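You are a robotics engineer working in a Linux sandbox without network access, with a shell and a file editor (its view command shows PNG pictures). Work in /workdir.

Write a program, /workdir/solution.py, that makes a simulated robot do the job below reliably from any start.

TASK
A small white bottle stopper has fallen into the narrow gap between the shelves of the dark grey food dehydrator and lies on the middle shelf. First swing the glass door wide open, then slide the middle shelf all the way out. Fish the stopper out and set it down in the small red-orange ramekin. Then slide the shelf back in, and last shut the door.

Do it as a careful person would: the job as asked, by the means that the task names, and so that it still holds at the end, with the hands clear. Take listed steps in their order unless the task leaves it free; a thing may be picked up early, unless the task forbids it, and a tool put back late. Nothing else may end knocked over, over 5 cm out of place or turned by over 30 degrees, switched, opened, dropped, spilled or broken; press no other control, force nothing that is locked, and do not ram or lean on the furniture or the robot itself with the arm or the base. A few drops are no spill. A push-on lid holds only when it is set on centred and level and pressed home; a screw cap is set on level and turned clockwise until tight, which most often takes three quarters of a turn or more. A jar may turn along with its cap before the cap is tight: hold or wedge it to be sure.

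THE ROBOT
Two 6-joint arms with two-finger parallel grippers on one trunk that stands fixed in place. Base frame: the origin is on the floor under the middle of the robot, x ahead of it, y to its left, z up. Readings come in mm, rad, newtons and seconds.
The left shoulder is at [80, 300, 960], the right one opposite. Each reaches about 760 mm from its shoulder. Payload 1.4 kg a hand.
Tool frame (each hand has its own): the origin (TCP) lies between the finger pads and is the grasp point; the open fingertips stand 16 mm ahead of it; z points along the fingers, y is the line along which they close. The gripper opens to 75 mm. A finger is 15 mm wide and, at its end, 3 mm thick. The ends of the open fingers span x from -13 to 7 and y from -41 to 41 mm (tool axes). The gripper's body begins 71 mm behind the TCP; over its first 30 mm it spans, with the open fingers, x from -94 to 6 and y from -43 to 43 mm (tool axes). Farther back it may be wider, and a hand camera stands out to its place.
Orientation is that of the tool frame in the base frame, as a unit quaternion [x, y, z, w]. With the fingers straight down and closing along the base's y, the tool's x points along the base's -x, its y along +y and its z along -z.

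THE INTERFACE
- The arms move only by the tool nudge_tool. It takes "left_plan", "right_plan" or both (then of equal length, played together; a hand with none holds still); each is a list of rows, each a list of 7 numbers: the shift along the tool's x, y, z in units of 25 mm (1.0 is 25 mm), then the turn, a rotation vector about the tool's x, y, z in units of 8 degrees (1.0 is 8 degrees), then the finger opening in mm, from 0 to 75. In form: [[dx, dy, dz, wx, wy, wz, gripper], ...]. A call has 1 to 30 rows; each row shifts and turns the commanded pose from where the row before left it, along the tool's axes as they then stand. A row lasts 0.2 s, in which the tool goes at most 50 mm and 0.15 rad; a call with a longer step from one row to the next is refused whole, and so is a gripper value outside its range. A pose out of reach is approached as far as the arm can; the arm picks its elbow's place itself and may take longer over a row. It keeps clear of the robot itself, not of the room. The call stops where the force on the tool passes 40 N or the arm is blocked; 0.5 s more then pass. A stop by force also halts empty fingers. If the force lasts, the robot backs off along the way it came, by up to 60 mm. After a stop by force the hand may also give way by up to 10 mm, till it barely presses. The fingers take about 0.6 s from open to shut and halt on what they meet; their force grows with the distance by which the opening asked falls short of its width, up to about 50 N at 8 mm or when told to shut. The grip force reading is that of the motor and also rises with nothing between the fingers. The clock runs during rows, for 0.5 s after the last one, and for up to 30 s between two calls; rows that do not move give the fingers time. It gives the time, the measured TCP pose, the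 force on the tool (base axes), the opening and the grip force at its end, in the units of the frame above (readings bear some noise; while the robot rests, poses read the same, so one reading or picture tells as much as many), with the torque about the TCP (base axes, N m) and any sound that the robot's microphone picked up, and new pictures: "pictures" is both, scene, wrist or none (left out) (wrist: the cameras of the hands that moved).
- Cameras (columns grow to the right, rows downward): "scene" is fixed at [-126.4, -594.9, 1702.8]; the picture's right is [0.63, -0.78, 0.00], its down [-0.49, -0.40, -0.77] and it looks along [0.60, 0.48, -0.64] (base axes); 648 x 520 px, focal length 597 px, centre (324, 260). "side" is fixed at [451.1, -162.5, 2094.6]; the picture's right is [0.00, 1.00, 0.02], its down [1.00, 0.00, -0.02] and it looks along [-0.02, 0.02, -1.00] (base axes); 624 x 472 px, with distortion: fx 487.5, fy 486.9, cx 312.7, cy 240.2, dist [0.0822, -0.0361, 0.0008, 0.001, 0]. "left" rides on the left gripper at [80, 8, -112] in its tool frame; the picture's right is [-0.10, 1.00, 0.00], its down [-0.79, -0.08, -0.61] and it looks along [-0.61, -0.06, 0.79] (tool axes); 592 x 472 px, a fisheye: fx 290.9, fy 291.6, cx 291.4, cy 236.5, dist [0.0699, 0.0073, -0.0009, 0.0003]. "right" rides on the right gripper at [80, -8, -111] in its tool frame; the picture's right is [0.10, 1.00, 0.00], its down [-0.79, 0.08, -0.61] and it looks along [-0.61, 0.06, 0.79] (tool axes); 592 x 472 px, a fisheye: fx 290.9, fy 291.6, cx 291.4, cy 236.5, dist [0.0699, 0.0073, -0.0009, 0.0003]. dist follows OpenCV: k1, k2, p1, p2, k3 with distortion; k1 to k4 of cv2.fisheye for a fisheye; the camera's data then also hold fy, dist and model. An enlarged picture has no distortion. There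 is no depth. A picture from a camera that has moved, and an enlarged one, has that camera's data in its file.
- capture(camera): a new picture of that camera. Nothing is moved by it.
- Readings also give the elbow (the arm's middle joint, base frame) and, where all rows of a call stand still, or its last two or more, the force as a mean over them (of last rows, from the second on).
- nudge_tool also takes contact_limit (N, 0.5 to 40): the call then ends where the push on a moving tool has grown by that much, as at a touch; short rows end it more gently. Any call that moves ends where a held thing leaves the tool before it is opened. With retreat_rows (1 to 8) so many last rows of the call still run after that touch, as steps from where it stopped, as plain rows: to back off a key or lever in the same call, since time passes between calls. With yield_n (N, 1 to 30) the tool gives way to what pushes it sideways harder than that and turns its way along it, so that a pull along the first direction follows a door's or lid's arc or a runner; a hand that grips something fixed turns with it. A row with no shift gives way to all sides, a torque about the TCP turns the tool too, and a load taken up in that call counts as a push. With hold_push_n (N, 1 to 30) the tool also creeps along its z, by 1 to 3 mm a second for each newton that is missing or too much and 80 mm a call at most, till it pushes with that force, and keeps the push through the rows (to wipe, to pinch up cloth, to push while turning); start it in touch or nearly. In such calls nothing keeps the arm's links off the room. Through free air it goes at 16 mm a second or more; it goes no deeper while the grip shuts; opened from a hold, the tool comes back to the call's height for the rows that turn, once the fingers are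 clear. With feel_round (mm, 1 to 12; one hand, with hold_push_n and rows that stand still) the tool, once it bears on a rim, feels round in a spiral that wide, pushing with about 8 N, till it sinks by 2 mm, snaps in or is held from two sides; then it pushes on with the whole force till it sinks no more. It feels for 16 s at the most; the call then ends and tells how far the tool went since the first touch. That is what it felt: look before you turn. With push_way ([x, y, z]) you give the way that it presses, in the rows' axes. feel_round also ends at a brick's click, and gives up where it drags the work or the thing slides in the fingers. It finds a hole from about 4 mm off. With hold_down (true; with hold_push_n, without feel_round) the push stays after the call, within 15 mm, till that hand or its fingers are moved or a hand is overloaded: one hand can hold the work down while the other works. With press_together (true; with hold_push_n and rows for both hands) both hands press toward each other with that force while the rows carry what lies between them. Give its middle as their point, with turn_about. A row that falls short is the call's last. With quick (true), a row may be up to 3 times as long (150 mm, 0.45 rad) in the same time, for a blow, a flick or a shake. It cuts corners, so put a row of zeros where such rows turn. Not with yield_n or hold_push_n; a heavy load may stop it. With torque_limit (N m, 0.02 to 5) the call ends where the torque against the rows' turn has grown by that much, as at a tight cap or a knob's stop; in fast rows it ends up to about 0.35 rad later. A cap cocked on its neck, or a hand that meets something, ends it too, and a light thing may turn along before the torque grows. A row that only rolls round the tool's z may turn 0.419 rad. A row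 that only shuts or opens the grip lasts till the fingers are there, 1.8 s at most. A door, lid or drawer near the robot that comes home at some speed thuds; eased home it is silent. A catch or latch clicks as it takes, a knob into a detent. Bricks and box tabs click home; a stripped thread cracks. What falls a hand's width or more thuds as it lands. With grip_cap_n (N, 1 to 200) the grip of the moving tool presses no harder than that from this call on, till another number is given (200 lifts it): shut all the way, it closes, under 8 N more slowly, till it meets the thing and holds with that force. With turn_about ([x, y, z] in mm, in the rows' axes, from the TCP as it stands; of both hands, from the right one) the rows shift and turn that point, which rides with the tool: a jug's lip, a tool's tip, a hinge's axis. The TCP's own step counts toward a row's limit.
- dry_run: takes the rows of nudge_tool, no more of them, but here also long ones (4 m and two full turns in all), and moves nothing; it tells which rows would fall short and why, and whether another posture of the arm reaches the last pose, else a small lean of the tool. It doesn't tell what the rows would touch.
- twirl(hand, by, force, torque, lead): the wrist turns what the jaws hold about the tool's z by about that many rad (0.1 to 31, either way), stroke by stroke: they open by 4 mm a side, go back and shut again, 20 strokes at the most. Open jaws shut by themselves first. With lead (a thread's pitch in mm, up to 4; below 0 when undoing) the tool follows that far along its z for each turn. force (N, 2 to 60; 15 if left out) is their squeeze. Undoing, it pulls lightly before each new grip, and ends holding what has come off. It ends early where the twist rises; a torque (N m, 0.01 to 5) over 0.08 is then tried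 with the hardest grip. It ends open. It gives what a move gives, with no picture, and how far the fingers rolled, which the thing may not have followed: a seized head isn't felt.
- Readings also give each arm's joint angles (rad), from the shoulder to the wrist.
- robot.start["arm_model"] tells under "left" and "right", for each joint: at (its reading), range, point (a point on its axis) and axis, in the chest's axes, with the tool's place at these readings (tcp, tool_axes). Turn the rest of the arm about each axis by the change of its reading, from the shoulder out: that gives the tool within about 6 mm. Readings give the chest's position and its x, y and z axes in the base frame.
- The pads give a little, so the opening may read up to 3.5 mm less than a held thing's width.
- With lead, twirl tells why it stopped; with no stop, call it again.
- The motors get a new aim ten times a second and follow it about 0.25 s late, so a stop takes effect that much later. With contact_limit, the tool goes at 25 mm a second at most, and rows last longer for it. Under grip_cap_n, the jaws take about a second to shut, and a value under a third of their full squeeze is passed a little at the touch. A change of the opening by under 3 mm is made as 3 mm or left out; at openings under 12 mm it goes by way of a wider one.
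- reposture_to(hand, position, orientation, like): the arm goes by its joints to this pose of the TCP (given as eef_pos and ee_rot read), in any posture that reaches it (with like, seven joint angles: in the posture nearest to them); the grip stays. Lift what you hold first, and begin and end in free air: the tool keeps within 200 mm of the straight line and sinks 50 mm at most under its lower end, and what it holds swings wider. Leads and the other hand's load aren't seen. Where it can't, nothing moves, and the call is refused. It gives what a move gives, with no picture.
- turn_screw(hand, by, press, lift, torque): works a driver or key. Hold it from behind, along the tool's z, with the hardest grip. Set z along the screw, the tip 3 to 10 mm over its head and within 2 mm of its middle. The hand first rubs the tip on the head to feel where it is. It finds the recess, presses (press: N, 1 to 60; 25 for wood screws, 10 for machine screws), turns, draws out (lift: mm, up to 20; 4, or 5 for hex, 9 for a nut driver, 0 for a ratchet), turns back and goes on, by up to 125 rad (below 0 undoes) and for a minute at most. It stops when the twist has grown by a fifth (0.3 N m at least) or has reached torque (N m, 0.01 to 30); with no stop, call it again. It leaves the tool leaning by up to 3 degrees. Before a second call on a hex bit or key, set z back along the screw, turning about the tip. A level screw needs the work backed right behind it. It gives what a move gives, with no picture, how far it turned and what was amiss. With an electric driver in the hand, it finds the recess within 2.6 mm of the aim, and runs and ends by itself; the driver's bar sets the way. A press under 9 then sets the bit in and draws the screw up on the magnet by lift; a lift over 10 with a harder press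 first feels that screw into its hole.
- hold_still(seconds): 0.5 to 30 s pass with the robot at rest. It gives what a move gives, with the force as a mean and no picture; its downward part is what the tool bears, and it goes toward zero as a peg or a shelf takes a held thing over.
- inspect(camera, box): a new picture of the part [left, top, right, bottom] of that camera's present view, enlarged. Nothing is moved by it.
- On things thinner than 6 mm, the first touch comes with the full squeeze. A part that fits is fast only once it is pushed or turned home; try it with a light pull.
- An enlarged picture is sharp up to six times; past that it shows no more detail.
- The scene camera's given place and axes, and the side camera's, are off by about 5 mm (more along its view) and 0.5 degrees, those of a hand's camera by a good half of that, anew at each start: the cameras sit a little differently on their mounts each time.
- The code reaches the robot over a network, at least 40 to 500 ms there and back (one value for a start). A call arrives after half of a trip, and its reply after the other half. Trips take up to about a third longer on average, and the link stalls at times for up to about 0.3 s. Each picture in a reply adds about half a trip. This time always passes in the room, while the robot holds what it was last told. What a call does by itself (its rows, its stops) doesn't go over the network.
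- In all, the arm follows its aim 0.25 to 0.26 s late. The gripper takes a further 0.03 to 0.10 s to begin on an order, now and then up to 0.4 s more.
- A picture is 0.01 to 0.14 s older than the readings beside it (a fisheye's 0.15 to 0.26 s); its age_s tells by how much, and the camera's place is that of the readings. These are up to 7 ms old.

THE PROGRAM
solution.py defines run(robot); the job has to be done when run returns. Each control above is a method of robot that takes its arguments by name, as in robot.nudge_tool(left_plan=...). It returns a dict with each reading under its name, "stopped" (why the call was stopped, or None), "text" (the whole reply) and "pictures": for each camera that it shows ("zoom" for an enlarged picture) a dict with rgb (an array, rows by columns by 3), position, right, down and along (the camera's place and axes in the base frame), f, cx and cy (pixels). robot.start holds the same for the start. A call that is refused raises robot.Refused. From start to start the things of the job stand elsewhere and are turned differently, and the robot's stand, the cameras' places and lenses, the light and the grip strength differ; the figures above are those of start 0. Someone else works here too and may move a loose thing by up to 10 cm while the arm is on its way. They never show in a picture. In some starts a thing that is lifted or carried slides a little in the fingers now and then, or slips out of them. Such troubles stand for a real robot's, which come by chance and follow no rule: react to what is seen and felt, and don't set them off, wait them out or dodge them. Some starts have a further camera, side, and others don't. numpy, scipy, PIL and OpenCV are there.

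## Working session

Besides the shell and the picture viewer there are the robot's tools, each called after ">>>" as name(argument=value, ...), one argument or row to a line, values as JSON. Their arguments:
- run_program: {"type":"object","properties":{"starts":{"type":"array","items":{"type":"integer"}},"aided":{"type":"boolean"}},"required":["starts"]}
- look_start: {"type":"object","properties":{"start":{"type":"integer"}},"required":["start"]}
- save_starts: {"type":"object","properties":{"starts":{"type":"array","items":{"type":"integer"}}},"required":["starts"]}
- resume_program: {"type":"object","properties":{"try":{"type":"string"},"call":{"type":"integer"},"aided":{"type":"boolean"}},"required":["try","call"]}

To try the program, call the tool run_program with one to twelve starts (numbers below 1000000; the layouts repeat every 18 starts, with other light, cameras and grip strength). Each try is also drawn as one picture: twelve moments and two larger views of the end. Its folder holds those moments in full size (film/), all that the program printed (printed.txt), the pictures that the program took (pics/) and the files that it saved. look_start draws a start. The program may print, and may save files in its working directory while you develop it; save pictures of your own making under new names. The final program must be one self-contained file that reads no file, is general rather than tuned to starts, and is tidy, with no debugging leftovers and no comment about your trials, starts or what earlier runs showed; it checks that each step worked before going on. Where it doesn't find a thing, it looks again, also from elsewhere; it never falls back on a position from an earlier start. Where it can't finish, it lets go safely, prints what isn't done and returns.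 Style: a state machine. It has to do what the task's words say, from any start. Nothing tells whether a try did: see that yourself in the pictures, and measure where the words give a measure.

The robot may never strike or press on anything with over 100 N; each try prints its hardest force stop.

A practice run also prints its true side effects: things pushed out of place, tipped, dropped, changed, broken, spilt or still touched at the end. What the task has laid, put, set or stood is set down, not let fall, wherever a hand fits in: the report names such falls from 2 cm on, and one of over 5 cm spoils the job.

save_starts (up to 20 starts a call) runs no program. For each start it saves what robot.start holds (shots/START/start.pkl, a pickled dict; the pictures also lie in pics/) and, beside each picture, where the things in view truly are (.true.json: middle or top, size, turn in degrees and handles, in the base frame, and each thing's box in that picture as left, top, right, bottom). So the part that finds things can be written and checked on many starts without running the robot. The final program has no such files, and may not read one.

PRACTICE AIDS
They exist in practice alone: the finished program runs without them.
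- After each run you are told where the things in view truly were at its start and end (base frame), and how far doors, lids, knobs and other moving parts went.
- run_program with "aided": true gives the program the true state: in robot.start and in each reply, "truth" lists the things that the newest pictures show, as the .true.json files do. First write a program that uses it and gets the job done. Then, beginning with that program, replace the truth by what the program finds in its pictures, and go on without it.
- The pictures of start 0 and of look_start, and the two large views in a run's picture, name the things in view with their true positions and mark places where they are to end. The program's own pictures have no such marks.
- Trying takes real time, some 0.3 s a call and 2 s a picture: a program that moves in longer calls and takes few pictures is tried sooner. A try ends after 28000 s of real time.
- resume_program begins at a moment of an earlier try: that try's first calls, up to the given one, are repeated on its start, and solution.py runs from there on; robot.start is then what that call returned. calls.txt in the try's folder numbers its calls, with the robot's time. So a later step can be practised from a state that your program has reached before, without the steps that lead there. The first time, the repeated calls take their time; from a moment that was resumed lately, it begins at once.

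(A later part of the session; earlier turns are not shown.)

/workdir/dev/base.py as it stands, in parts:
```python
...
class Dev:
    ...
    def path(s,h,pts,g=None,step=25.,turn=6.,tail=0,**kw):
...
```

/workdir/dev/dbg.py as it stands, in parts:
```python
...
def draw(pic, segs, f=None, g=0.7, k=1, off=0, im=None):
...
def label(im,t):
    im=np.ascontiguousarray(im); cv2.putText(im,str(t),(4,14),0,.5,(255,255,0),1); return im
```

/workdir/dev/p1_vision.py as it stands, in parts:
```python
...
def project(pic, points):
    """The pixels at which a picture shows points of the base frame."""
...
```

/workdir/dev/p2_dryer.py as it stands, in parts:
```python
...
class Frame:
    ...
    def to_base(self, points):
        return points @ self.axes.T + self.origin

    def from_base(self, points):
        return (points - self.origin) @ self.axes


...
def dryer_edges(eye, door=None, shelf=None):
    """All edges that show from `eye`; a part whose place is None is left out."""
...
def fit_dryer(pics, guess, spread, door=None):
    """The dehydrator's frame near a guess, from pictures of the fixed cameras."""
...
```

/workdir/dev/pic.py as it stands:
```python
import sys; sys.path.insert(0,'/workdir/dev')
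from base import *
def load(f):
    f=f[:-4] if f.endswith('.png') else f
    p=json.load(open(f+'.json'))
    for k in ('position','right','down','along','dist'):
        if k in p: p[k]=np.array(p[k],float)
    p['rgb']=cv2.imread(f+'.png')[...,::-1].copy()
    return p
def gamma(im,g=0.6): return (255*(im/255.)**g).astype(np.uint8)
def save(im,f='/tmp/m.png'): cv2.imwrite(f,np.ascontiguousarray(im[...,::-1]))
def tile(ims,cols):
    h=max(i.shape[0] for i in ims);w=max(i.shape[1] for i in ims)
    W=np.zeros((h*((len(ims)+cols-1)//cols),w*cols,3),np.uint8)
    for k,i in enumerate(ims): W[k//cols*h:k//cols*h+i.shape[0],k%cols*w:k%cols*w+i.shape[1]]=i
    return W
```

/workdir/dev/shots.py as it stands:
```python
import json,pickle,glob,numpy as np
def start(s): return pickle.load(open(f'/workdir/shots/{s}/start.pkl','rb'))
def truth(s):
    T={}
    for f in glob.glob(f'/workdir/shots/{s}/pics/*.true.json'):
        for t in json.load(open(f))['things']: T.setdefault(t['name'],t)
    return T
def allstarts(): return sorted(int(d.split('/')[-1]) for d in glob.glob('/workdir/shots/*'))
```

```bash
cd /workdir; ls; ls dev runs; cat dev/p1_vision.py
```

```text
dev
pics
runs
shots
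solution.py
start0
dev:
base.py
clear.py
dbg.py
e1.py
e2.py
e3.py
e4.py
fit.py
kin.py
mont.py
p1_vision.py
p2_dryer.py
pic.py
shots.py

runs:
002_start0
003_start0
004_start0
005_start0
import itertools
from dataclasses import dataclass

import cv2
import numpy as np
from scipy.ndimage import gaussian_filter1d
from scipy.spatial import cKDTree
from scipy.spatial.transform import Rotation

UP = np.array([0.0, 0.0, 1.0])

# ------------------------------------------------------------------ geometry


def vec(*numbers):
    return np.array(numbers, float)


def unit(v):
    return v / np.linalg.norm(v)


def turn(degrees):
    """The rotation matrix of a rotation vector in degrees."""
    return Rotation.from_rotvec(degrees, degrees=True).as_matrix()


def yawed(degrees):
    return turn(UP * degrees)


def tool_axes(heading, pitch, roll=0.0):
    """The tool pointing `heading` degrees left of ahead and `pitch` degrees below level."""
    return yawed(heading) @ turn(vec(0, 90 + pitch, 0)) @ yawed(roll)


# ------------------------------------------------------------------ cameras


def project(pic, points):
    """The pixels at which a picture shows points of the base frame."""
    d = np.asarray(points, float) - pic["position"]
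    x, y, z = d @ pic["right"], d @ pic["down"], d @ pic["along"]
    if pic.get("model") == "fisheye":
        r = np.maximum(np.hypot(x, y), 1e-9)
        angle = np.arctan2(r, z)
        scale = angle * np.polyval([*pic["dist"][::-1], 1], np.minimum(angle, 1.6) ** 2) / r
        u, v = x * scale, y * scale
    else:
        u, v = x / np.maximum(z, 1), y / np.maximum(z, 1)
        if pic.get("model"):
            k1, k2, p1, p2, k3 = pic["dist"]
            r2 = np.minimum(u * u + v * v, 1.5)
            scale = 1 + r2 * (k1 + r2 * (k2 + r2 * k3))
            u, v = (u * scale + 2 * p1 * u * v + p2 * (r2 + 2 * u * u),
                    v * scale + 2 * p2 * u * v + p1 * (r2 + 2 * v * v))
    return np.stack([pic["f"] * u + pic["cx"], pic.get("fy", pic["f"]) * v + pic["cy"]], -1)


def sight_line(pic, pixel):
    """The direction in the base frame in which a pixel looks."""
    point = ((np.array(pixel, float) - [pic["cx"], pic["cy"]])
             / [pic["f"], pic.get("fy", pic["f"])]).reshape(1, 1, 2)
    if pic.get("model") == "fisheye":
        point = cv2.fisheye.undistortPoints(point, np.eye(3), np.array(pic["dist"]))
    elif pic.get("model"):
        point = cv2.undistortPoints(point, np.eye(3), np.array(pic["dist"]))
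    u, v = point.ravel()
    return unit(u * pic["right"] + v * pic["down"] + pic["along"])


def sample(image, pixels):
    """An image's values at an array of pixels; NaN outside of it."""
    flat = np.clip(pixels.reshape(len(pixels), -1, 2), -9, 9999).astype(np.float32)
    values = cv2.remap(image, flat[..., 0], flat[..., 1], cv2.INTER_LINEAR,
                       borderMode=cv2.BORDER_CONSTANT, borderValue=np.nan)
    return values.reshape(pixels.shape[:-1])


def brightness(pic):
    return np.log(pic["rgb"].astype(np.float32).mean(2) + 8)


# ------------------------------------------------------------------ fitting edge models
# An edge model is an array of short pieces. Each piece has three points: its two ends and
# a point on its brighter side, which is the first end again where either side may be.


def edge(a, b, bright=(0, 0, 0), piece=25.0):
    a, b = np.array(a, float), np.array(b, float)
    points = np.linspace(a, b, max(1, round(np.linalg.norm(b - a) / piece)) + 1)
    return np.stack([points[:-1], points[1:], points[:-1] + bright], 1)


def rod_edges(a, b, radius, eye, bright=1):
    """The two flanks of a round rod as seen from `eye`."""
    side = unit(np.cross(b - a, a - eye))
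    return [edge(a + s * radius, b + s * radius, -s * bright) for s in (side, -side)]


def box_edges(low, high, radius, eye, dark=1):
    """The outline of a box with rounded edges as seen from `eye`."""
    inner = np.array([low, high], float) + [[radius], [-radius]]
    pieces = []
    for axis in range(3):
        others = [k for k in range(3) if k != axis]
        for ends in itertools.product((0, 1), repeat=2):
            a, b = inner.copy()
            a[others] = b[others] = inner[ends, others]
            side = unit(np.cross(b - a, a - eye))
            for s in (side, -side):
                if (s[others] * (2 * np.array(ends) - 1) >= 0).all():
                    pieces.append(edge(a + s * radius, b + s * radius, s * dark))
    return np.concatenate(pieces)


@dataclass
class Fit:
    x: np.ndarray        # the fitted parameters
    sigma: np.ndarray    # how well the picture fixes each of them
    support: np.ndarray  # for each piece, from 0 to 1: how clearly an edge lies under it
    seen: np.ndarray     # for each piece: whether it is in view

    @property
    def quality(self):
        return self.support.sum() / max(self.seen.sum(), 8)


def edges_across(image, ends, normal, polarity, offsets, faint):
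    """For each piece, where along its normal an image has edges, and how clear they are."""
    step = offsets[1] - offsets[0]
    along = ends[:, None, 0] + (ends[:, 1] - ends[:, 0])[:, None] * np.linspace(.05, .95, 10)[:, None]
    strips = sample(image, along[:, :, None] + normal[:, None, None] * offsets[:, None])
    slope = gaussian_filter1d(strips, 1 / step, axis=2, order=1, truncate=2.5) * 2.5 / step
    mean = slope.mean(1)
    seen = np.isfinite(mean) & (np.linalg.norm(ends[:, 1] - ends[:, 0], axis=1) > 2.5)[:, None]
    mean = np.where(seen, np.where(polarity[:, None] == 0, abs(mean), mean * polarity[:, None]), 0)
    peak = np.zeros_like(seen)
    peak[:, 1:-1] = ((mean[:, 1:-1] > np.maximum(mean[:, :-2], 0)) & (mean[:, 1:-1] >= mean[:, 2:])
                     & seen[:, :-2] & seen[:, 2:])
    clarity = peak * mean ** 2 / (np.nan_to_num(slope ** 2).mean(1) + faint ** 2)
    best = np.argsort(-clarity, 1)[:, :max(4, int(offsets[-1] / 3))]
    return offsets[best], np.take_along_axis(clarity, best, 1), seen


def align_once(views, x, home, spread, search, faint):
    """One round of `align`: the model is taken as linear around x and searched by `search`."""
    strips, slopes = [], []
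    for pic, image, model in views:
        pixels = project(pic, model(x))
        run = pixels[:, 1] - pixels[:, 0]
        normal = np.c_[run[:, 1], -run[:, 0]] / (np.linalg.norm(run, axis=1)[:, None] + 1e-9)
        polarity = np.sign(np.round(((pixels[:, 2] - pixels[:, 0]) * normal).sum(1), 4))
        strips.append((image, pixels[:, :2], normal, polarity))
        moved = [(project(pic, model(x + d / 100)) - pixels)[:, :2].mean(1) for d in np.diag(spread)]
        slopes.append(100 * (np.array(moved) * normal).sum(2).T)
    jacobian = np.concatenate(slopes)
    reach = np.clip(2.5 * search * np.percentile(np.linalg.norm(jacobian, axis=1), 80), 6, 90)
    offsets = np.arange(-reach - 3, reach + 3, 0.25)
    place, clarity, seen = map(np.concatenate,
                               zip(*[edges_across(*s, offsets, faint) for s in strips]))
    piece, home = np.arange(len(jacobian)), (home - x) / spread

    def cells(guesses):
        index = np.rint((guesses @ jacobian.T - offsets[0]) * 4)
        return np.clip(index, 0, len(offsets) - 1).astype(int)

    def best_first(guesses):
        merit = pull[piece, cells(guesses)].sum(1) - 0.25 * ((guesses - home) ** 2).sum(1)
        return guesses[np.argsort(-merit)]

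    guesses = np.random.default_rng(0).normal(size=(1000 * len(x), len(x))) * 1.2 * search
    guesses[0] = 0
    for keep, width in zip((300, 300, 150, 80, 40), np.geomspace(max(reach / 10, 1.5), 1, 5)):
        pulls = clarity[:, None] * np.exp(-0.5 * ((offsets[:, None] - place[:, None]) / width) ** 2)
        pull, nearest = pulls.max(2), np.take_along_axis(place, pulls.argmax(2), 1)
        guesses = best_first(guesses)[:keep]
        for _ in range(3):
            cell = cells(guesses)
            weight = pull[piece, cell] / width ** 2
            stiffness = (weight[:, None] * jacobian.T) @ jacobian + 0.5 * np.eye(len(x))
            load = (weight * nearest[piece, cell]) @ jacobian + 0.5 * home
            guesses = np.linalg.solve(stiffness, load[..., None])[..., 0]
    best = best_first(guesses)[0]
    support = pull[piece, cells(best)]
    stiffness = (support * jacobian.T) @ jacobian + 0.5 * np.eye(len(x))
    return Fit(x + best * spread, np.sqrt(np.diag(np.linalg.inv(stiffness))) * spread,
               support, seen[piece, cells(best)])


def align(make_views, home, spread, start=None, searches=(1, 0.3, 0.05), faint=0.03):
    """Find the parameters, within about `spread` of `home`, at which models lie on edges.

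    make_views(x) lists (picture, image, model) with the edges that show at about x;
    model(x) gives their pieces in the base frame.
    """
    home, spread = np.array(home, float), np.array(spread, float)
    x = home if start is None else start
    for search in searches:
        fit = align_once(make_views(x), x, home, spread, search, faint)
        x = fit.x
    return fit
```

```bash
cd /workdir; cat dev/p2_dryer.py; cat dev/dbg.py; cat /tmp/a.py
```

```text
# ------------------------------------------------------------------ the dehydrator
# Its frame has the origin on the counter under the door's hinge, x into the cabinet, y to
# the left and z up. Sizes are in mm.

COUNTER_HEIGHT = 914.0                       # a standard kitchen counter; measured anew below
CABINET = vec(5, -298, 8), vec(305, 2, 285)
HEAD_FOOT = 230.0                            # the head with the controls begins here
DOOR = vec(-2.5, -296, 10), vec(2.5, 0, 230)
DOOR_OPEN = 110.0                            # degrees
HANDLE = vec(-31, -268, 120)                 # the middle of the door's bar
TAB = vec(11, -148, 118)                     # the middle of the middle shelf's pull tab
TAB_HALF = vec(4, 30, 10)
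SHELF_TOP = 112.0
SHELF_PITCH = 60.0
SHELF_TRAVEL = 180.0


@dataclass
class Frame:
    origin: np.ndarray
    yaw: float

    @property
    def axes(self):
        return yawed(self.yaw)

    def to_base(self, points):
        return points @ self.axes.T + self.origin

    def from_base(self, points):
        return (points - self.origin) @ self.axes


def swung(points, angle):
    """Where points of the shut door lie when it stands open by `angle` degrees."""
    return points @ yawed(angle)


def cabinet_edges(eye):
    low, high = CABINET
    head = box_edges([*low[:2], HEAD_FOOT], high, 6, eye)
    walls = box_edges(low, [*high[:2], HEAD_FOOT], 2, eye)
    pieces = [head[head[:, :2, 2].max(1) > HEAD_FOOT + 7],
              walls[walls[:, :2, 2].min(1) < HEAD_FOOT - 3]]
    if eye[0] < -abs(eye[2] - HEAD_FOOT) / 2:
        a, b = vec(11, -280, HEAD_FOOT + 6), vec(11, -16, HEAD_FOOT + 6)
        pieces.append(min(rod_edges(a, b, 6, eye), key=lambda e: e[0, 0, 2]))
        pieces += [edge([5, y, 25], [5, y, 225], [0, out, 0]) for y, out in ((-8, 1), (-288, -1))]
    return np.concatenate(pieces)


def shelf_edges(eye, level=0, out=0.0):
    """The tab and the front wire of a shelf (level -1, 0 or 1) that is slid out by `out`."""
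    tab = TAB + [-out, 0, level * SHELF_PITCH]
    pieces = [box_edges(tab - TAB_HALF, tab + TAB_HALF, 1, eye, dark=0)]
    for side in (-1, 1):
        pieces += rod_edges(tab + [5, 36 * side, -8], tab + [5, 128 * side, -8], 2, eye)
    return np.concatenate(pieces)


def door_edges(eye, angle):
    """The outline of the glass and of its bar, as points of the shut door."""
    eye = swung(eye, -angle)
    glass = box_edges(*DOOR, 0.5, eye)
    bar = rod_edges(HANDLE - 30 * UP, HANDLE + 30 * UP, 5, eye, bright=int(angle < 20))
    return np.concatenate([glass[glass[:, :2, 1].min(1) < -10], *bar])


def dryer_edges(eye, door=None, shelf=None):
    """All edges that show from `eye`; a part whose place is None is left out."""
    pieces = [cabinet_edges(eye)]
    if door is not None:
        pieces.append(swung(door_edges(eye, door), door))
    if eye[0] < 0 and eye[2] < 2 * HEAD_FOOT:
        pieces += [shelf_edges(eye, level) for level in (-1, 1)]
        if shelf is not None:
            pieces.append(shelf_edges(eye, 0, shelf))
    return np.concatenate(pieces)


def dryer_guesses(pics):
    """Places ahead of the robot where a box of the cabinet's size would be dark and plain."""
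    grid = np.array(list(itertools.product(range(380, 840, 20), range(-260, 400, 20))), float)
    box = np.stack(np.meshgrid(*np.linspace(*CABINET, 7).T), -1).reshape(-1, 3)
    skin = box[((box == CABINET[0]) | (box == CABINET[1])).any(1)]
    origins = np.c_[grid, np.full(len(grid), COUNTER_HEIGHT)]
    merit = np.zeros(len(grid))
    for pic in pics:
        light = brightness(pic)
        smooth = cv2.GaussianBlur(light, (0, 0), 2)
        grain = cv2.GaussianBlur(abs(light - smooth), (0, 0), 3)
        red, _, blue = np.log(cv2.GaussianBlur(pic["rgb"], (0, 0), 2).astype(np.float32) + 20).T
        tint = abs(red - blue - np.percentile(red - blue, 15)).T
        plain = np.exp(-(grain / 0.1) ** 2 - (tint / 0.15) ** 2) * (smooth < np.percentile(smooth, 80))
        values = sample(plain.astype(np.float32), project(pic, origins[:, None] + skin))
        merit += np.nan_to_num(values, nan=0.4).mean(1)
    guesses = []
    for origin in origins[np.argsort(-merit)]:
        if all(np.linalg.norm(origin - other) > 45 for other in guesses):
            guesses.append(origin)
        if len(guesses) == 4:
            return guesses


def fit_dryer(pics, guess, spread, door=None):
    """The dehydrator's frame near a guess, from pictures of the fixed cameras."""
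    images = [brightness(pic) for pic in pics]

    def frame(x):
        return Frame(x[:3], x[3])

    def views(x):
        for k, (pic, image) in enumerate(zip(pics, images)):
            pieces = dryer_edges(frame(x).from_base(pic["position"]), door)
            yield pic, image, lambda x, p=pieces, k=k: frame(x).to_base(p) + x[4 + 3 * k:7 + 3 * k]

    mounts = len(pics) * 3
    fit = align(views, [*guess.origin, guess.yaw, *np.zeros(mounts)], [*spread, *np.full(mounts, 7)],
                searches=(1, 0.5, 0.2, 0.05))
    return frame(fit.x), fit


def find_dryer(pics):
    fits = [fit_dryer(pics, Frame(origin, 0.0), (25, 25, 8, 5), door=0)
            for origin in dryer_guesses(pics)]
    return max(fits, key=lambda found: found[1].support.sum())


import sys,glob,json,pickle,time; sys.path.insert(0,'/workdir/dev')
exec(''.join(open(f).read() for f in sorted(glob.glob('/workdir/dev/p[0-9]_*.py'))))
from pic import load,gamma,save,tile
from shots import start,truth,allstarts
np.set_printoptions(precision=1,suppress=True,linewidth=200)
def draw(pic, segs, f=None, g=0.7, k=1, off=0, im=None):
    if im is None:
        im = (255 * (pic['rgb'] / 255.) ** g).astype(np.uint8)
        if k != 1: im = cv2.resize(im, None, fx=k, fy=k, interpolation=cv2.INTER_CUBIC)
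    uv = (project(pic, segs[:,:2]) + .5) * k - .5
    for i, (a, b) in enumerate(uv):
        if not np.isfinite([a, b]).all() or abs(np.array([a, b])).max() > 5000: continue
        col = (0, 255, 255) if f is None else ((0, 255, 0) if f.support[i+off] > .35 else (255, 0, 0) if f.seen[i+off] else (0, 0, 255))
        a, b = a + (b - a) * .25, a + (b - a) * .75
        cv2.line(im, tuple(np.rint(a * 16).astype(int)), tuple(np.rint(b * 16).astype(int)), col, 1, cv2.LINE_AA, 4)
    return im
def label(im,t):
    im=np.ascontiguousarray(im); cv2.putText(im,str(t),(4,14),0,.5,(255,255,0),1); return im
exec(open('/workdir/dev/dbg.py').read())
E=[]
for s in allstarts():
    st=start(s);pv=np.array(truth(s)['dehydrator door']['pivot'])
    P=st['pictures']; out=[]
    for cams in (['scene'],[c for c in('scene','side') if c in P]):
        t=time.time()
        pics=[P[c] for c in cams]
        g=dryer_guesses(pics)
        F,f=find_dryer(pics)
        out+=[g[0][:2]-pv[:2],F.origin-pv,round(F.yaw,1),round(f.quality,2),'|']
        E.append([*(F.origin-pv),F.yaw,f.quality])
    if max(abs(np.array(E[-2:])[:,:3]).ravel())>14 or min(E[-1][4],E[-2][4])<.35: print(s,*out,round(time.time()-t,1))
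E=np.array(E); np.set_printoptions(precision=2)
for e in(E[::2],E[1::2]): print(e.mean(0),e.std(0),e.min(0),e.max(0))
```

```bash
cd /workdir; cat dev/base.py; cat dev/e3.py; cat dev/shots.py dev/pic.py dev/mont.py
```

```text
import numpy as np, cv2, json, pickle
from scipy.spatial.transform import Rotation as Rot
np.set_printoptions(precision=1, suppress=True, linewidth=200)

def tool_axes(heading, pitch, roll=0.0):
    """heading: deg left of +x; pitch: deg below level; roll about tool z"""
    level = np.array([[0, 0, 1], [0, 1, 0], [-1, 0, 0]], float)
    return (Rot.from_euler('ZY', [heading, pitch], degrees=True).as_matrix() @ level
            @ Rot.from_euler('z', roll, degrees=True).as_matrix())

def rows_between(p, R, p1, R1, grip, step=25., turn=6.):
    rv = Rot.from_matrix(R.T @ R1).as_rotvec()
    n = max(1, int(np.ceil(max(np.linalg.norm(p1-p)/step, np.degrees(np.linalg.norm(rv))/turn))))
    rows = []
    for i in range(n):
        Ri = R @ Rot.from_rotvec(rv*i/n).as_matrix()
        rows.append([*(Ri.T @ (p1-p)/n/25), *(np.degrees(rv)/n/8), grip])
    return [[float(v) for v in r] for r in rows]

def pose(r, h):
    return np.array(r[h+'_eef_pos'], float), Rot.from_quat(r[h+'_ee_rot']).as_matrix()

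def rz(a): return Rot.from_euler('z',a,degrees=True).as_matrix()
class Dev:
    def __init__(s, robot):
        s.robot=robot; s.r=robot.start
        s.cmd={h:pose(s.r,h) for h in ('left','right')}
        s.g={h:min(75.,s.r[h+'_opening']) for h in ('left','right')}
        s.T={}; s.n=0; s.note(s.r)
    def note(s,r):
        for t in r.get('truth',[]) if isinstance(r.get('truth'),list) else (r.get('truth') or {}).get('things',[]): s.T[t['name']]=t
    def tr(s):
        return [s.T.get(k,{}).get(v) for k,v in (('dehydrator door','now'),('middle drying tray','now'),('bottle stopper','centre'),('bottle stopper','tilt'))]
    def path(s,h,pts,g=None,step=25.,turn=6.,tail=0,**kw):
        if g is not None: s.g[h]=g
        rows=[];c=s.cmd[h]
        for p,R in pts:
            p=np.array(p,float); rows+=rows_between(*c,p,R,s.g[h],step,turn); c=(p,R)
        rows+=[[0,0,0,0,0,0,s.g[h]]]*tail
        for i in range(0,len(rows),30):
            k=dict(kw)
            if i+30<len(rows): k.pop('pictures',None)
            r=s.robot.nudge_tool(**{h+'_plan':rows[i:i+30]},**k); s.n+=1
            if r['stopped']: break
        s.r=r; s.note(r)
        q,Q=pose(r,h)
        print(s.n,h[0],'t',r['time'],'cmd',c[0],'err',q-c[0],np.degrees(Rot.from_matrix(Q@c[1].T).as_rotvec()),'F',r[h+'_contact_force'],'g',r[h+'_opening'],r[h+'_grip_force'],s.tr(),r['stopped'] or '')
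        extra=[l for l in r['text'].split('\n') if not l.startswith(('stops so far','time','left_','right_','chest','right joints','left joints','truth'))]
        if extra: print('    ',extra)
        s.cmd[h]=(q,Q) if r['stopped'] else c
        return r
    def go(s,h,p,R=None,**kw): return s.path(h,[(p,s.cmd[h][1] if R is None else R)],**kw)
    def grip(s,h,g,**kw): return s.go(h,s.cmd[h][0],g=g,**kw)
    def snap(s,cam,box=None):
        r=s.robot.inspect(camera=cam,box=box) if box else s.robot.capture(camera=cam); s.n+=1; s.note(r)
        print(s.n,'pic',cam,box,s.tr()); return r

def project(pic, P):
    d=np.asarray(P,float)-pic['position']
    x,y,z=d@pic['right'],d@pic['down'],d@pic['along']
    fx=pic['f'];fy=pic.get('fy',fx)
    if pic.get('model')=='fisheye':
        r=np.maximum(np.hypot(x,y),1e-9); t=np.arctan2(r,z); k=pic['dist']
        s=t*(1+k[0]*t**2+k[1]*t**4+k[2]*t**6+k[3]*t**8)/r
        u,v=x*s,y*s
    else:
        u,v=x/z,y/z
        if pic.get('model')=='radial':
            k=pic['dist'];r2=u*u+v*v;s=1+k[0]*r2+k[1]*r2**2+k[4]*r2**3
            u,v=u*s+2*k[2]*u*v+k[3]*(r2+2*u*u),v*s+k[2]*(r2+2*v*v)+2*k[3]*u*v
    return np.stack([fx*u+pic['cx'],fy*v+pic['cy']],-1)
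def run(robot):
    d=Dev(robot)
    pv=np.array(d.T['dehydrator door']['pivot']); pv[2]=1034
    A=tool_axes
    x0=d.cmd['left'][0][0]
    d.path('left',[([x0,300,1030],A(0,80)),([200,560,1150],A(60,50))])
    H=lambda th,out=31,r=268,z=0: pv+rz(-th)@[-out,-r,z]
    d.path('right',[([x0,-300,1030],A(0,80)),(H(0)-[70,0,0],A(0,30))],pictures='wrist')
    d.go('right',H(0),g=50,step=10)
    d.grip('right',0)
    d.path('right',[(H(t),A(0,30)) for t in np.linspace(0,45,26)[1:]])
    d.grip('right',36,pictures='wrist')
    d.go('right',H(45)-[55,0,0],step=10)
    d.path('right',[(H(45,40,355),A(10,30)),(H(45,-55,355),A(30,30))],g=0,pictures='both')
    d.go('right',H(45,-55,240),A(40,30),pictures='both')
    for a,b in ((45,85),(85,105),(105,110),(110,113)):
        d.path('right',[(H(t,-23,240),A(45+(t-45)*.3,30)) for t in np.linspace(a,b,11)[1:]],pictures='scene' if b in(113,) else 'none')
    d.go('right',H(90,-23,240))
    tab=np.array(d.T['middle drying tray']['handles'][0])
    d.path('right',[(tab+[-140,-20,20],A(30,15)),(tab-rz(20)@[80,0,0],A(20,0,90))],g=52,pictures='both')
    d.go('right',tab,step=10,pictures='wrist')
    d.grip('right',0,pictures='wrist')
    for x in (60,120,170,185,195):
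        d.go('right',tab-[x,0,0],step=8)
    d.go('right',tab-[183,0,0],step=8)
    d.grip('right',52,pictures='wrist')
    d.go('right',tab-[180,0,0]-rz(20)@[40,0,0],step=8,pictures='both')
    s=np.array(d.T['bottle stopper']['centre'])
    d.path('right',[(tab+[-220,-15,90],A(25,0,90)),(s+[-50,-35,70],A(35,35))],g=45,pictures='both')
    d.snap('right',[200,110,400,270])
    d.snap('scene',[220,200,340,300])
    d.snap('side',[330,200,430,290])
    R=A(35,35)
    d.go('right',s+[0,0,7]-R[:,2]*40,step=10,pictures='wrist')
    d.go('right',s+[0,0,7]-R[:,2]*8,step=10,pictures='wrist')
    d.grip('right',0,grip_cap_n=20,pictures='wrist')
    d.go('right',d.cmd['right'][0]+[0,0,50],step=10,pictures='wrist')
    d.snap('right',[220,170,380,300])
    k=np.array(d.T['ramekin']['centre'])
    d.path('right',[(pv+[-110,-370,40],A(10,35)),(k+[-100,10,100],A(-7,25))],pictures='both')
    d.go('right',k+[-12,2,70],A(-7,22),pictures='both')
    d.snap('scene',[440,230,580,340])
    d.snap('side',[140,290,280,420])
import json,pickle,glob,numpy as np
def start(s): return pickle.load(open(f'/workdir/shots/{s}/start.pkl','rb'))
def truth(s):
    T={}
    for f in glob.glob(f'/workdir/shots/{s}/pics/*.true.json'):
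        for t in json.load(open(f))['things']: T.setdefault(t['name'],t)
    return T
def allstarts(): return sorted(int(d.split('/')[-1]) for d in glob.glob('/workdir/shots/*'))
import sys; sys.path.insert(0,'/workdir/dev')
from base import *
def load(f):
    f=f[:-4] if f.endswith('.png') else f
    p=json.load(open(f+'.json'))
    for k in ('position','right','down','along','dist'):
        if k in p: p[k]=np.array(p[k],float)
    p['rgb']=cv2.imread(f+'.png')[...,::-1].copy()
    return p
def gamma(im,g=0.6): return (255*(im/255.)**g).astype(np.uint8)
def save(im,f='/tmp/m.png'): cv2.imwrite(f,np.ascontiguousarray(im[...,::-1]))
def tile(ims,cols):
    h=max(i.shape[0] for i in ims);w=max(i.shape[1] for i in ims)
    W=np.zeros((h*((len(ims)+cols-1)//cols),w*cols,3),np.uint8)
    for k,i in enumerate(ims): W[k//cols*h:k//cols*h+i.shape[0],k%cols*w:k%cols*w+i.shape[1]]=i
    return W
import sys
from PIL import Image, ImageDraw
import os
def mont(files,out,cols=3,rot=True,scale=1.0):
    ims=[]
    for f in files:
        im=Image.open(f).convert('RGB')
        if rot and (f.endswith('_right.png') or f.endswith('_left.png')): im=im.rotate(180)
        if scale!=1: im=im.resize((int(im.width*scale),int(im.height*scale)),Image.LANCZOS)
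        ImageDraw.Draw(im).text((3,3),f.replace('runs/','').replace('pics/',''),fill=(255,255,0))
        ims.append(im)
    w=max(i.width for i in ims);h=max(i.height for i in ims)
    cols=min(cols,len(ims))
    W=Image.new('RGB',(w*cols,h*((len(ims)+cols-1)//cols)))
    for i,im in enumerate(ims): W.paste(im,((i%cols)*w,(i//cols)*h))
    W.save(out)
if __name__=='__main__':
    mont(sys.argv[3:],'/tmp/m.png',int(sys.argv[1]),scale=float(sys.argv[2]))
```

View /workdir/start0/pics/000_scene.png

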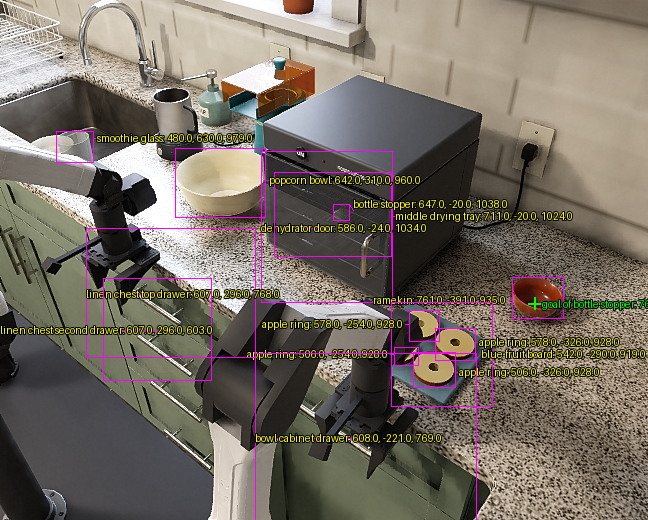

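```bash
cd /workdir; cat dev/kin.py; cat dev/clear.py; ls runs/005_start0 runs/004_start0/pics; python3 -c "
import sys; sys.path.insert(0,'dev')
from shots import *
for k,v in truth(0).items(): print(k,v)
"
```

```text
import numpy as np, pickle, sys
sys.path.insert(0,'/workdir/dev')
from base import *
from scipy.optimize import least_squares
st=pickle.load(open('/workdir/shots/0/start.pkl','rb'))
class Arm:
    def __init__(s,side,st=st):
        m=st['arm_model'][side]; k=[0,1,3,4,5,6]
        s.at=np.array(m['at'])[k]; s.rng=np.array(m['range'])[k]
        s.pt=np.array(m['point'])[k]+st['chest position']; s.ax=np.array(m['axis'])[k]
        s.ax/=np.linalg.norm(s.ax,axis=1)[:,None]
        s.tcp=np.array(m['tcp'])+st['chest position']; s.R=Rot.from_matrix(np.array(m['tool_axes']).T).as_matrix()
    def fk(s,q,pts=False):
        R=np.eye(3);t=np.zeros(3);P=[]
        for i in range(6):
            P.append(R@s.pt[i]+t)
            Ri=Rot.from_rotvec(s.ax[i]*(q[i]-s.at[i])).as_matrix()
            t=t+R@(s.pt[i]-Ri@s.pt[i]); R=R@Ri
        if pts: return np.array(P)
        return R@s.tcp+t,R@s.R
    def ik(s,p,R,q0=None):
        q0=s.at if q0 is None else q0
        def f(q):
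            a,A=s.fk(q); return np.r_[a-p,200*Rot.from_matrix(A@R.T).as_rotvec()]
        lo=s.rng[:,0].copy(); lo[2]=0.26
        r=least_squares(f,np.clip(q0,lo+1e-3,s.rng[:,1]-1e-3),bounds=(lo,s.rng[:,1]))
        return r.x,np.linalg.norm(r.fun)
def rz(a): return Rot.from_euler('z',a,degrees=True).as_matrix()
PIV=[(587,128),(637,78),(637,128),(687,128),(537,-22)]
if __name__=='__main__':
    np.set_printoptions(precision=2)
    A=Arm('right'); 
    print(A.fk([0.66,0.236,1.576,0.419,1.963,0.291])[0])
    for pv in PIV:
        print(pv)
        for th,hd,pi in [(0,0,30),(30,0,30),(50,0,30),(70,0,30),(90,0,30),(90,10,30),(100,-10,30),(110,-20,30),(110,-10,45),(110,-20,60),(110,0,60)]:
            p=np.r_[pv,1034]+rz(-th)@[-31,-268,0]
            q,e=A.ik(p,tool_axes(hd,pi))
            print('  ',th,hd,pi,p.round(),q,round(e,1),A.fk(q,True)[3].round(),A.fk(q,True)[4].round())
import sys; sys.path.insert(0,'/workdir/dev')
from kin import *
def hand_pts(g,side='right'):
    P=[]
    Z=[16,5,-10,-20,-30,-42,-50,-62]; top=[-9,-18,-32,-42,-52,-70,-94,-94]; th=[3,4.5,8,12,17,23,26,27]
    for z in np.arange(16,-63,-4.):
        t=np.interp(-z,-np.array(Z),top); w=np.interp(-z,-np.array(Z),th)
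        for x in np.linspace(t,7,max(3,int((7-t)/6))):
            for s in(-1,1):
                P+= [(x,s*g/2,z),(x,s*(g/2+w),z)]
    F=np.array(P);P=[]
    for x in np.linspace(-94,7,12):
        for y in np.linspace(-45,45,11):
            P+=[(x,y,-68),(x,y,-85)]
    for z in np.arange(-90,-215,-10):
        for a in np.arange(0,360,20): P.append((-44+33*np.cos(np.radians(a)),33*np.sin(np.radians(a)),z))
    for x in np.arange(-130,-60,10):
        for a in np.arange(0,360,20): P.append((x,35*np.sin(np.radians(a)),-170+35*np.cos(np.radians(a))))
    B=np.array(P);P=[]
    y0=-8 if side=='right' else 8
    for x in np.arange(-15,80,8):
        for dy in(-5,5):
            for dz in(-5,5): P.append((x,y0+dy,-119+dz))
    Rc=Rot.from_euler('y',-37.7,degrees=True).as_matrix()
    for a in(-11,0,11):
        for b in(-11,0,11):
            for c in(-11,0,11): P.append(np.array([87,y0,-120.5])+Rc@[a,b,c])
    return F,B,np.array(P)
def box(P,lo,hi):
    d=np.maximum(np.array(lo)-P,P-np.array(hi))
    return np.linalg.norm(np.maximum(d,0),axis=1)+np.minimum(d.max(1),0)
def obstacles(P,th,out):
    D=P@rz(-th)
    o={'glass':box(D,[-3,-296,10],[3,0,230]),
       'handle':np.min([box(D,[-36,-273,75],[-26,-263,165]),box(D,[-36,-273,75],[0,-263,85]),box(D,[-36,-273,155],[0,-263,165])],0),
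       'body':box(P,[5,-298,0],[305,2,285]),
       'tray':np.minimum(box(P,[15-out,-285,108],[265-out,-11,112]),box(P,[7-out,-178,108],[15-out,-118,128])),
       'counter':box(P,[-185,-900,-900],[600,900,0]),'board':box(P,[-130,-503,0],[40,-333,18]),
       'bowl':box(P,[-50,77,0],[160,287,91]),'cup':box(P,[-143,466,0],[-71,538,130])}
    if out==0: del o['tray']
    return o
ARMS={s:Arm(s) for s in('left','right')}
def check(pv,side,p,R,g,th,out=0,q0=None):
    O=np.r_[pv,914.]; A=ARMS[side]
    q,e=A.ik(O+p,R,q0); J=A.fk(q,True)-O
    parts=dict(zip(('finger','body','cam'),[x@R.T+p for x in hand_pts(g,side)]))
    res={}
    for n,P in parts.items():
        for k,d in obstacles(P,th,out).items(): res[n+'-'+k]=d.min()
    L=np.vstack([np.linspace(J[1],J[2],8),np.linspace(J[2],J[3],12),np.linspace(J[3],J[4],4)])
    for k,d in obstacles(L,th,out).items(): res['arm-'+k]=d.min()-38
    return q,e,res
def show(tag,pv,side,p,R,g,th,out=0,lim=30):
    q,e,res=check(pv,side,np.array(p,float),R,g,th,out)
    print(f'{tag:22s}',pv,np.round(q,2).tolist(),'MISS %.0f'%e if e>1 else '',{k:round(v) for k,v in res.items() if v<lim})
def H(th,out=31,r=268,z=120): return rz(-th)@[-out,-r,z]
if __name__=='__main__':
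    A=tool_axes
    for pv in (PIV[0],PIV[3],PIV[4]):
        for pi in (15,):
            show('look',pv,'right',H(0)-[110,0,0],A(0,pi),60,0)
            show('grasp',pv,'right',H(0),A(0,pi),50,0)
            for th,hd,pi in((40,0,15),(45,0,15),(45,-5,15),(50,-5,15),(45,0,25)):
                show(f'release {th} {hd} {pi}',pv,'right',H(th),A(hd,pi),32,th,lim=15)
            show('back',pv,'right',H(45)-[55,0,0],A(0,15),32,45)
            show('round',pv,'right',H(45,35,360),A(5,35),0,45,lim=50)
            show('round',pv,'right',H(45,0,365),A(10,40),0,45,lim=50)
            show('round',pv,'right',H(45,-85,360),A(25,35),0,45,lim=50)
            show('in',pv,'right',H(45,-85,250),A(40,25),0,45,lim=50)
            for th,hd in((55,50),(70,55),(90,60),(110,62),(114,62)):
                show(f'push {th}',pv,'right',H(th,-23,250),A(hd,22),0,th)
runs/004_start0/pics:
000_left.json
000_left.png
000_right.json
000_right.png
000_scene.json
000_scene.png
000_side.json
000_side.png
002_right.json
002_right.png
008_right.json
008_right.png
010_right.json
010_right.png
010_scene.json
010_scene.png
011_right.json
011_right.png
011_scene.json
011_scene.png
016_scene.json
016_scene.png
018_right.json
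018_right.png
018_scene.json
018_scene.png
019_right.json
019_right.png
020_right.json
020_right.png
029_right.json
029_right.png
030_right.json
030_right.png
030_scene.json
030_scene.png
031_right.json
031_right.png
031_scene.json
031_scene.png
032_zoom.json
032_zoom.png
033_zoom.json
033_zoom.png
034_zoom.json
034_zoom.png
035_right.json
035_right.png
036_right.json
036_right.png
038_right.json
038_right.png
039_right.json
039_right.png
040_zoom.json
040_zoom.png
041_right.json
041_right.png
041_scene.json
041_scene.png
042_right.json
042_right.png
042_scene.json
042_scene.png
043_zoom.json
043_zoom.png
044_zoom.json
044_zoom.png

runs/005_start0:
calls.txt
film
film.png
pics
printed.txt
solution.py
dehydrator door {'name': 'dehydrator door', 'centre': [586.0, -24.0, 1034.0], 'handles': [[556.0, -140.0, 1034.0]], 'moves': 'turns', 'axis': [0.0, 0.0, -1.0], 'pivot': [587.0, 128.0, 914.0], 'now': 0.0, 'shut_open': [0.0, 110.0], 'box': [300, 293, 453, 321]}
middle drying tray {'name': 'middle drying tray', 'centre': [711.0, -20.0, 1024.0], 'handles': [[598.0, -20.0, 1032.0]], 'moves': 'slides', 'axis': [-1.0, 0.0, 0.0], 'now': 0.0, 'shut_open': [0.0, 180.0], 'box': [306, 314, 431, 321]}
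bottle stopper {'name': 'bottle stopper', 'centre': [647.0, -20.0, 1038.0], 'size': [32.0, 32.0, 24.0], 'yaw': 90.0, 'tilt': 0, 'foot_top_z': [1026.0, 1050.0]}
ramekin {'name': 'ramekin', 'centre': [761.0, -391.0, 935.0], 'size': [90.0, 88.0, 43.0], 'yaw': 144.0, 'tilt': 0, 'foot_top_z': [914.0, 957.0], 'box': [182, 364, 223, 405]}
apple ring {'name': 'apple ring', 'centre': [506.0, -326.0, 928.0], 'size': [68.0, 68.0, 8.0], 'yaw': -90.0, 'tilt': 0, 'foot_top_z': [924.0, 932.0], 'box': [218, 257, 248, 286]}
blue fruit board {'name': 'blue fruit board', 'centre': [542.0, -290.0, 919.0], 'size': [170.0, 170.0, 10.0], 'yaw': -90.0, 'tilt': 0, 'foot_top_z': [914.0, 924.0], 'box': [213, 251, 285, 323]}
linen chest top drawer {'name': 'linen chest top drawer', 'centre': [607.0, 296.0, 768.0], 'handles': [[387.0, 296.0, 788.0]], 'moves': 'slides', 'axis': [-1.0, 0.0, 0.0], 'now': 0.0, 'shut_open': [0.0, 400.0], 'box': [438, 222, 507, 226]}
bowl cabinet drawer {'name': 'bowl cabinet drawer', 'centre': [608.0, -221.0, 769.0], 'handles': [[387.0, -221.0, 788.0]], 'moves': 'slides', 'axis': [-1.0, 0.0, 0.0], 'now': 0.0, 'shut_open': [0.0, 400.0], 'box': [272, 222, 316, 227]}
popcorn bowl {'name': 'popcorn bowl', 'centre': [642.0, 310.0, 960.0], 'size': [210.0, 205.0, 91.0], 'yaw': -90.0, 'tilt': 0, 'foot_top_z': [914.0, 1005.0], 'box': [467, 286, 567, 384]}
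smoothie glass {'name': 'smoothie glass', 'centre': [480.0, 630.0, 979.0], 'size': [72.0, 70.0, 130.0], 'yaw': 90.0, 'tilt': 0, 'foot_top_z': [914.0, 1044.0], 'box': [625, 248, 638, 272]}
linen chest second drawer {'name': 'linen chest second drawer', 'centre': [607.0, 296.0, 603.0], 'handles': [[387.0, 296.0, 622.0]], 'moves': 'slides', 'axis': [-1.0, 0.0, 0.0], 'now': -0.0, 'shut_open': [0.0, 400.0], 'box': [423, 225, 438, 226]}
strawberry {'name': 'strawberry', 'centre': [-19.0, -594.0, 934.0], 'size': [30.0, 36.0, 30.0], 'yaw': 46.0, 'tilt': 54, 'foot_top_z': [907.0, 961.0], 'box': [109, 38, 123, 55]}
```

```bash
cd /workdir; cat > /tmp/b.py <<'E'
exec(open('/workdir/dev/dbg.py').read())
ims=[]
for s in map(int,sys.argv[1:]):
    st=start(s);pv=np.array(truth(s)['dehydrator door']['pivot'])
    for cam in('scene','side'):
        if cam not in st['pictures']: continue
        P=st['pictures'][cam]
        F,f=fit_dryer([P],Frame(pv,0.),(8,8,5,1),door=0)
        print(s,cam,F.origin-pv,F.yaw,f.x[4:],f.quality)
        segs=F.to_base(dryer_edges(F.from_base(P['position']),0))+f.x[4:7]
        k=3
        im=draw(P,segs,f if len(f.support)==len(segs) else None,k=k,g=.5)
        c=(project(P,pv+[150,-150,150])*k).astype(int)
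        x0,y0=max(c[0]-380,0),max(c[1]-380,0)
        ims.append(label(im[y0:y0+760,x0:x0+760],s))
save(tile(ims,2))
E
python3 /tmp/b.py 0 1
```

```text
0 scene [ 3.3  3.9 -1.5] -0.5810218572030247 [ 2.5  3.  -2.9] 0.5016116810710449
0 side [ 0.4 -3.5  2.1] 0.19704533027293544 [ 0.3 -2.7  4.1] 0.5001237004554416
1 scene [-1.3  2.3 -3.4] 0.32635697348017406 [-1.   1.7 -6.7] 0.4675440570381101
1 side [ 3.  -3.3 -9.2] 0.13164403981969755 [  2.3  -2.5 -18.1] 0.5581433420040941
```

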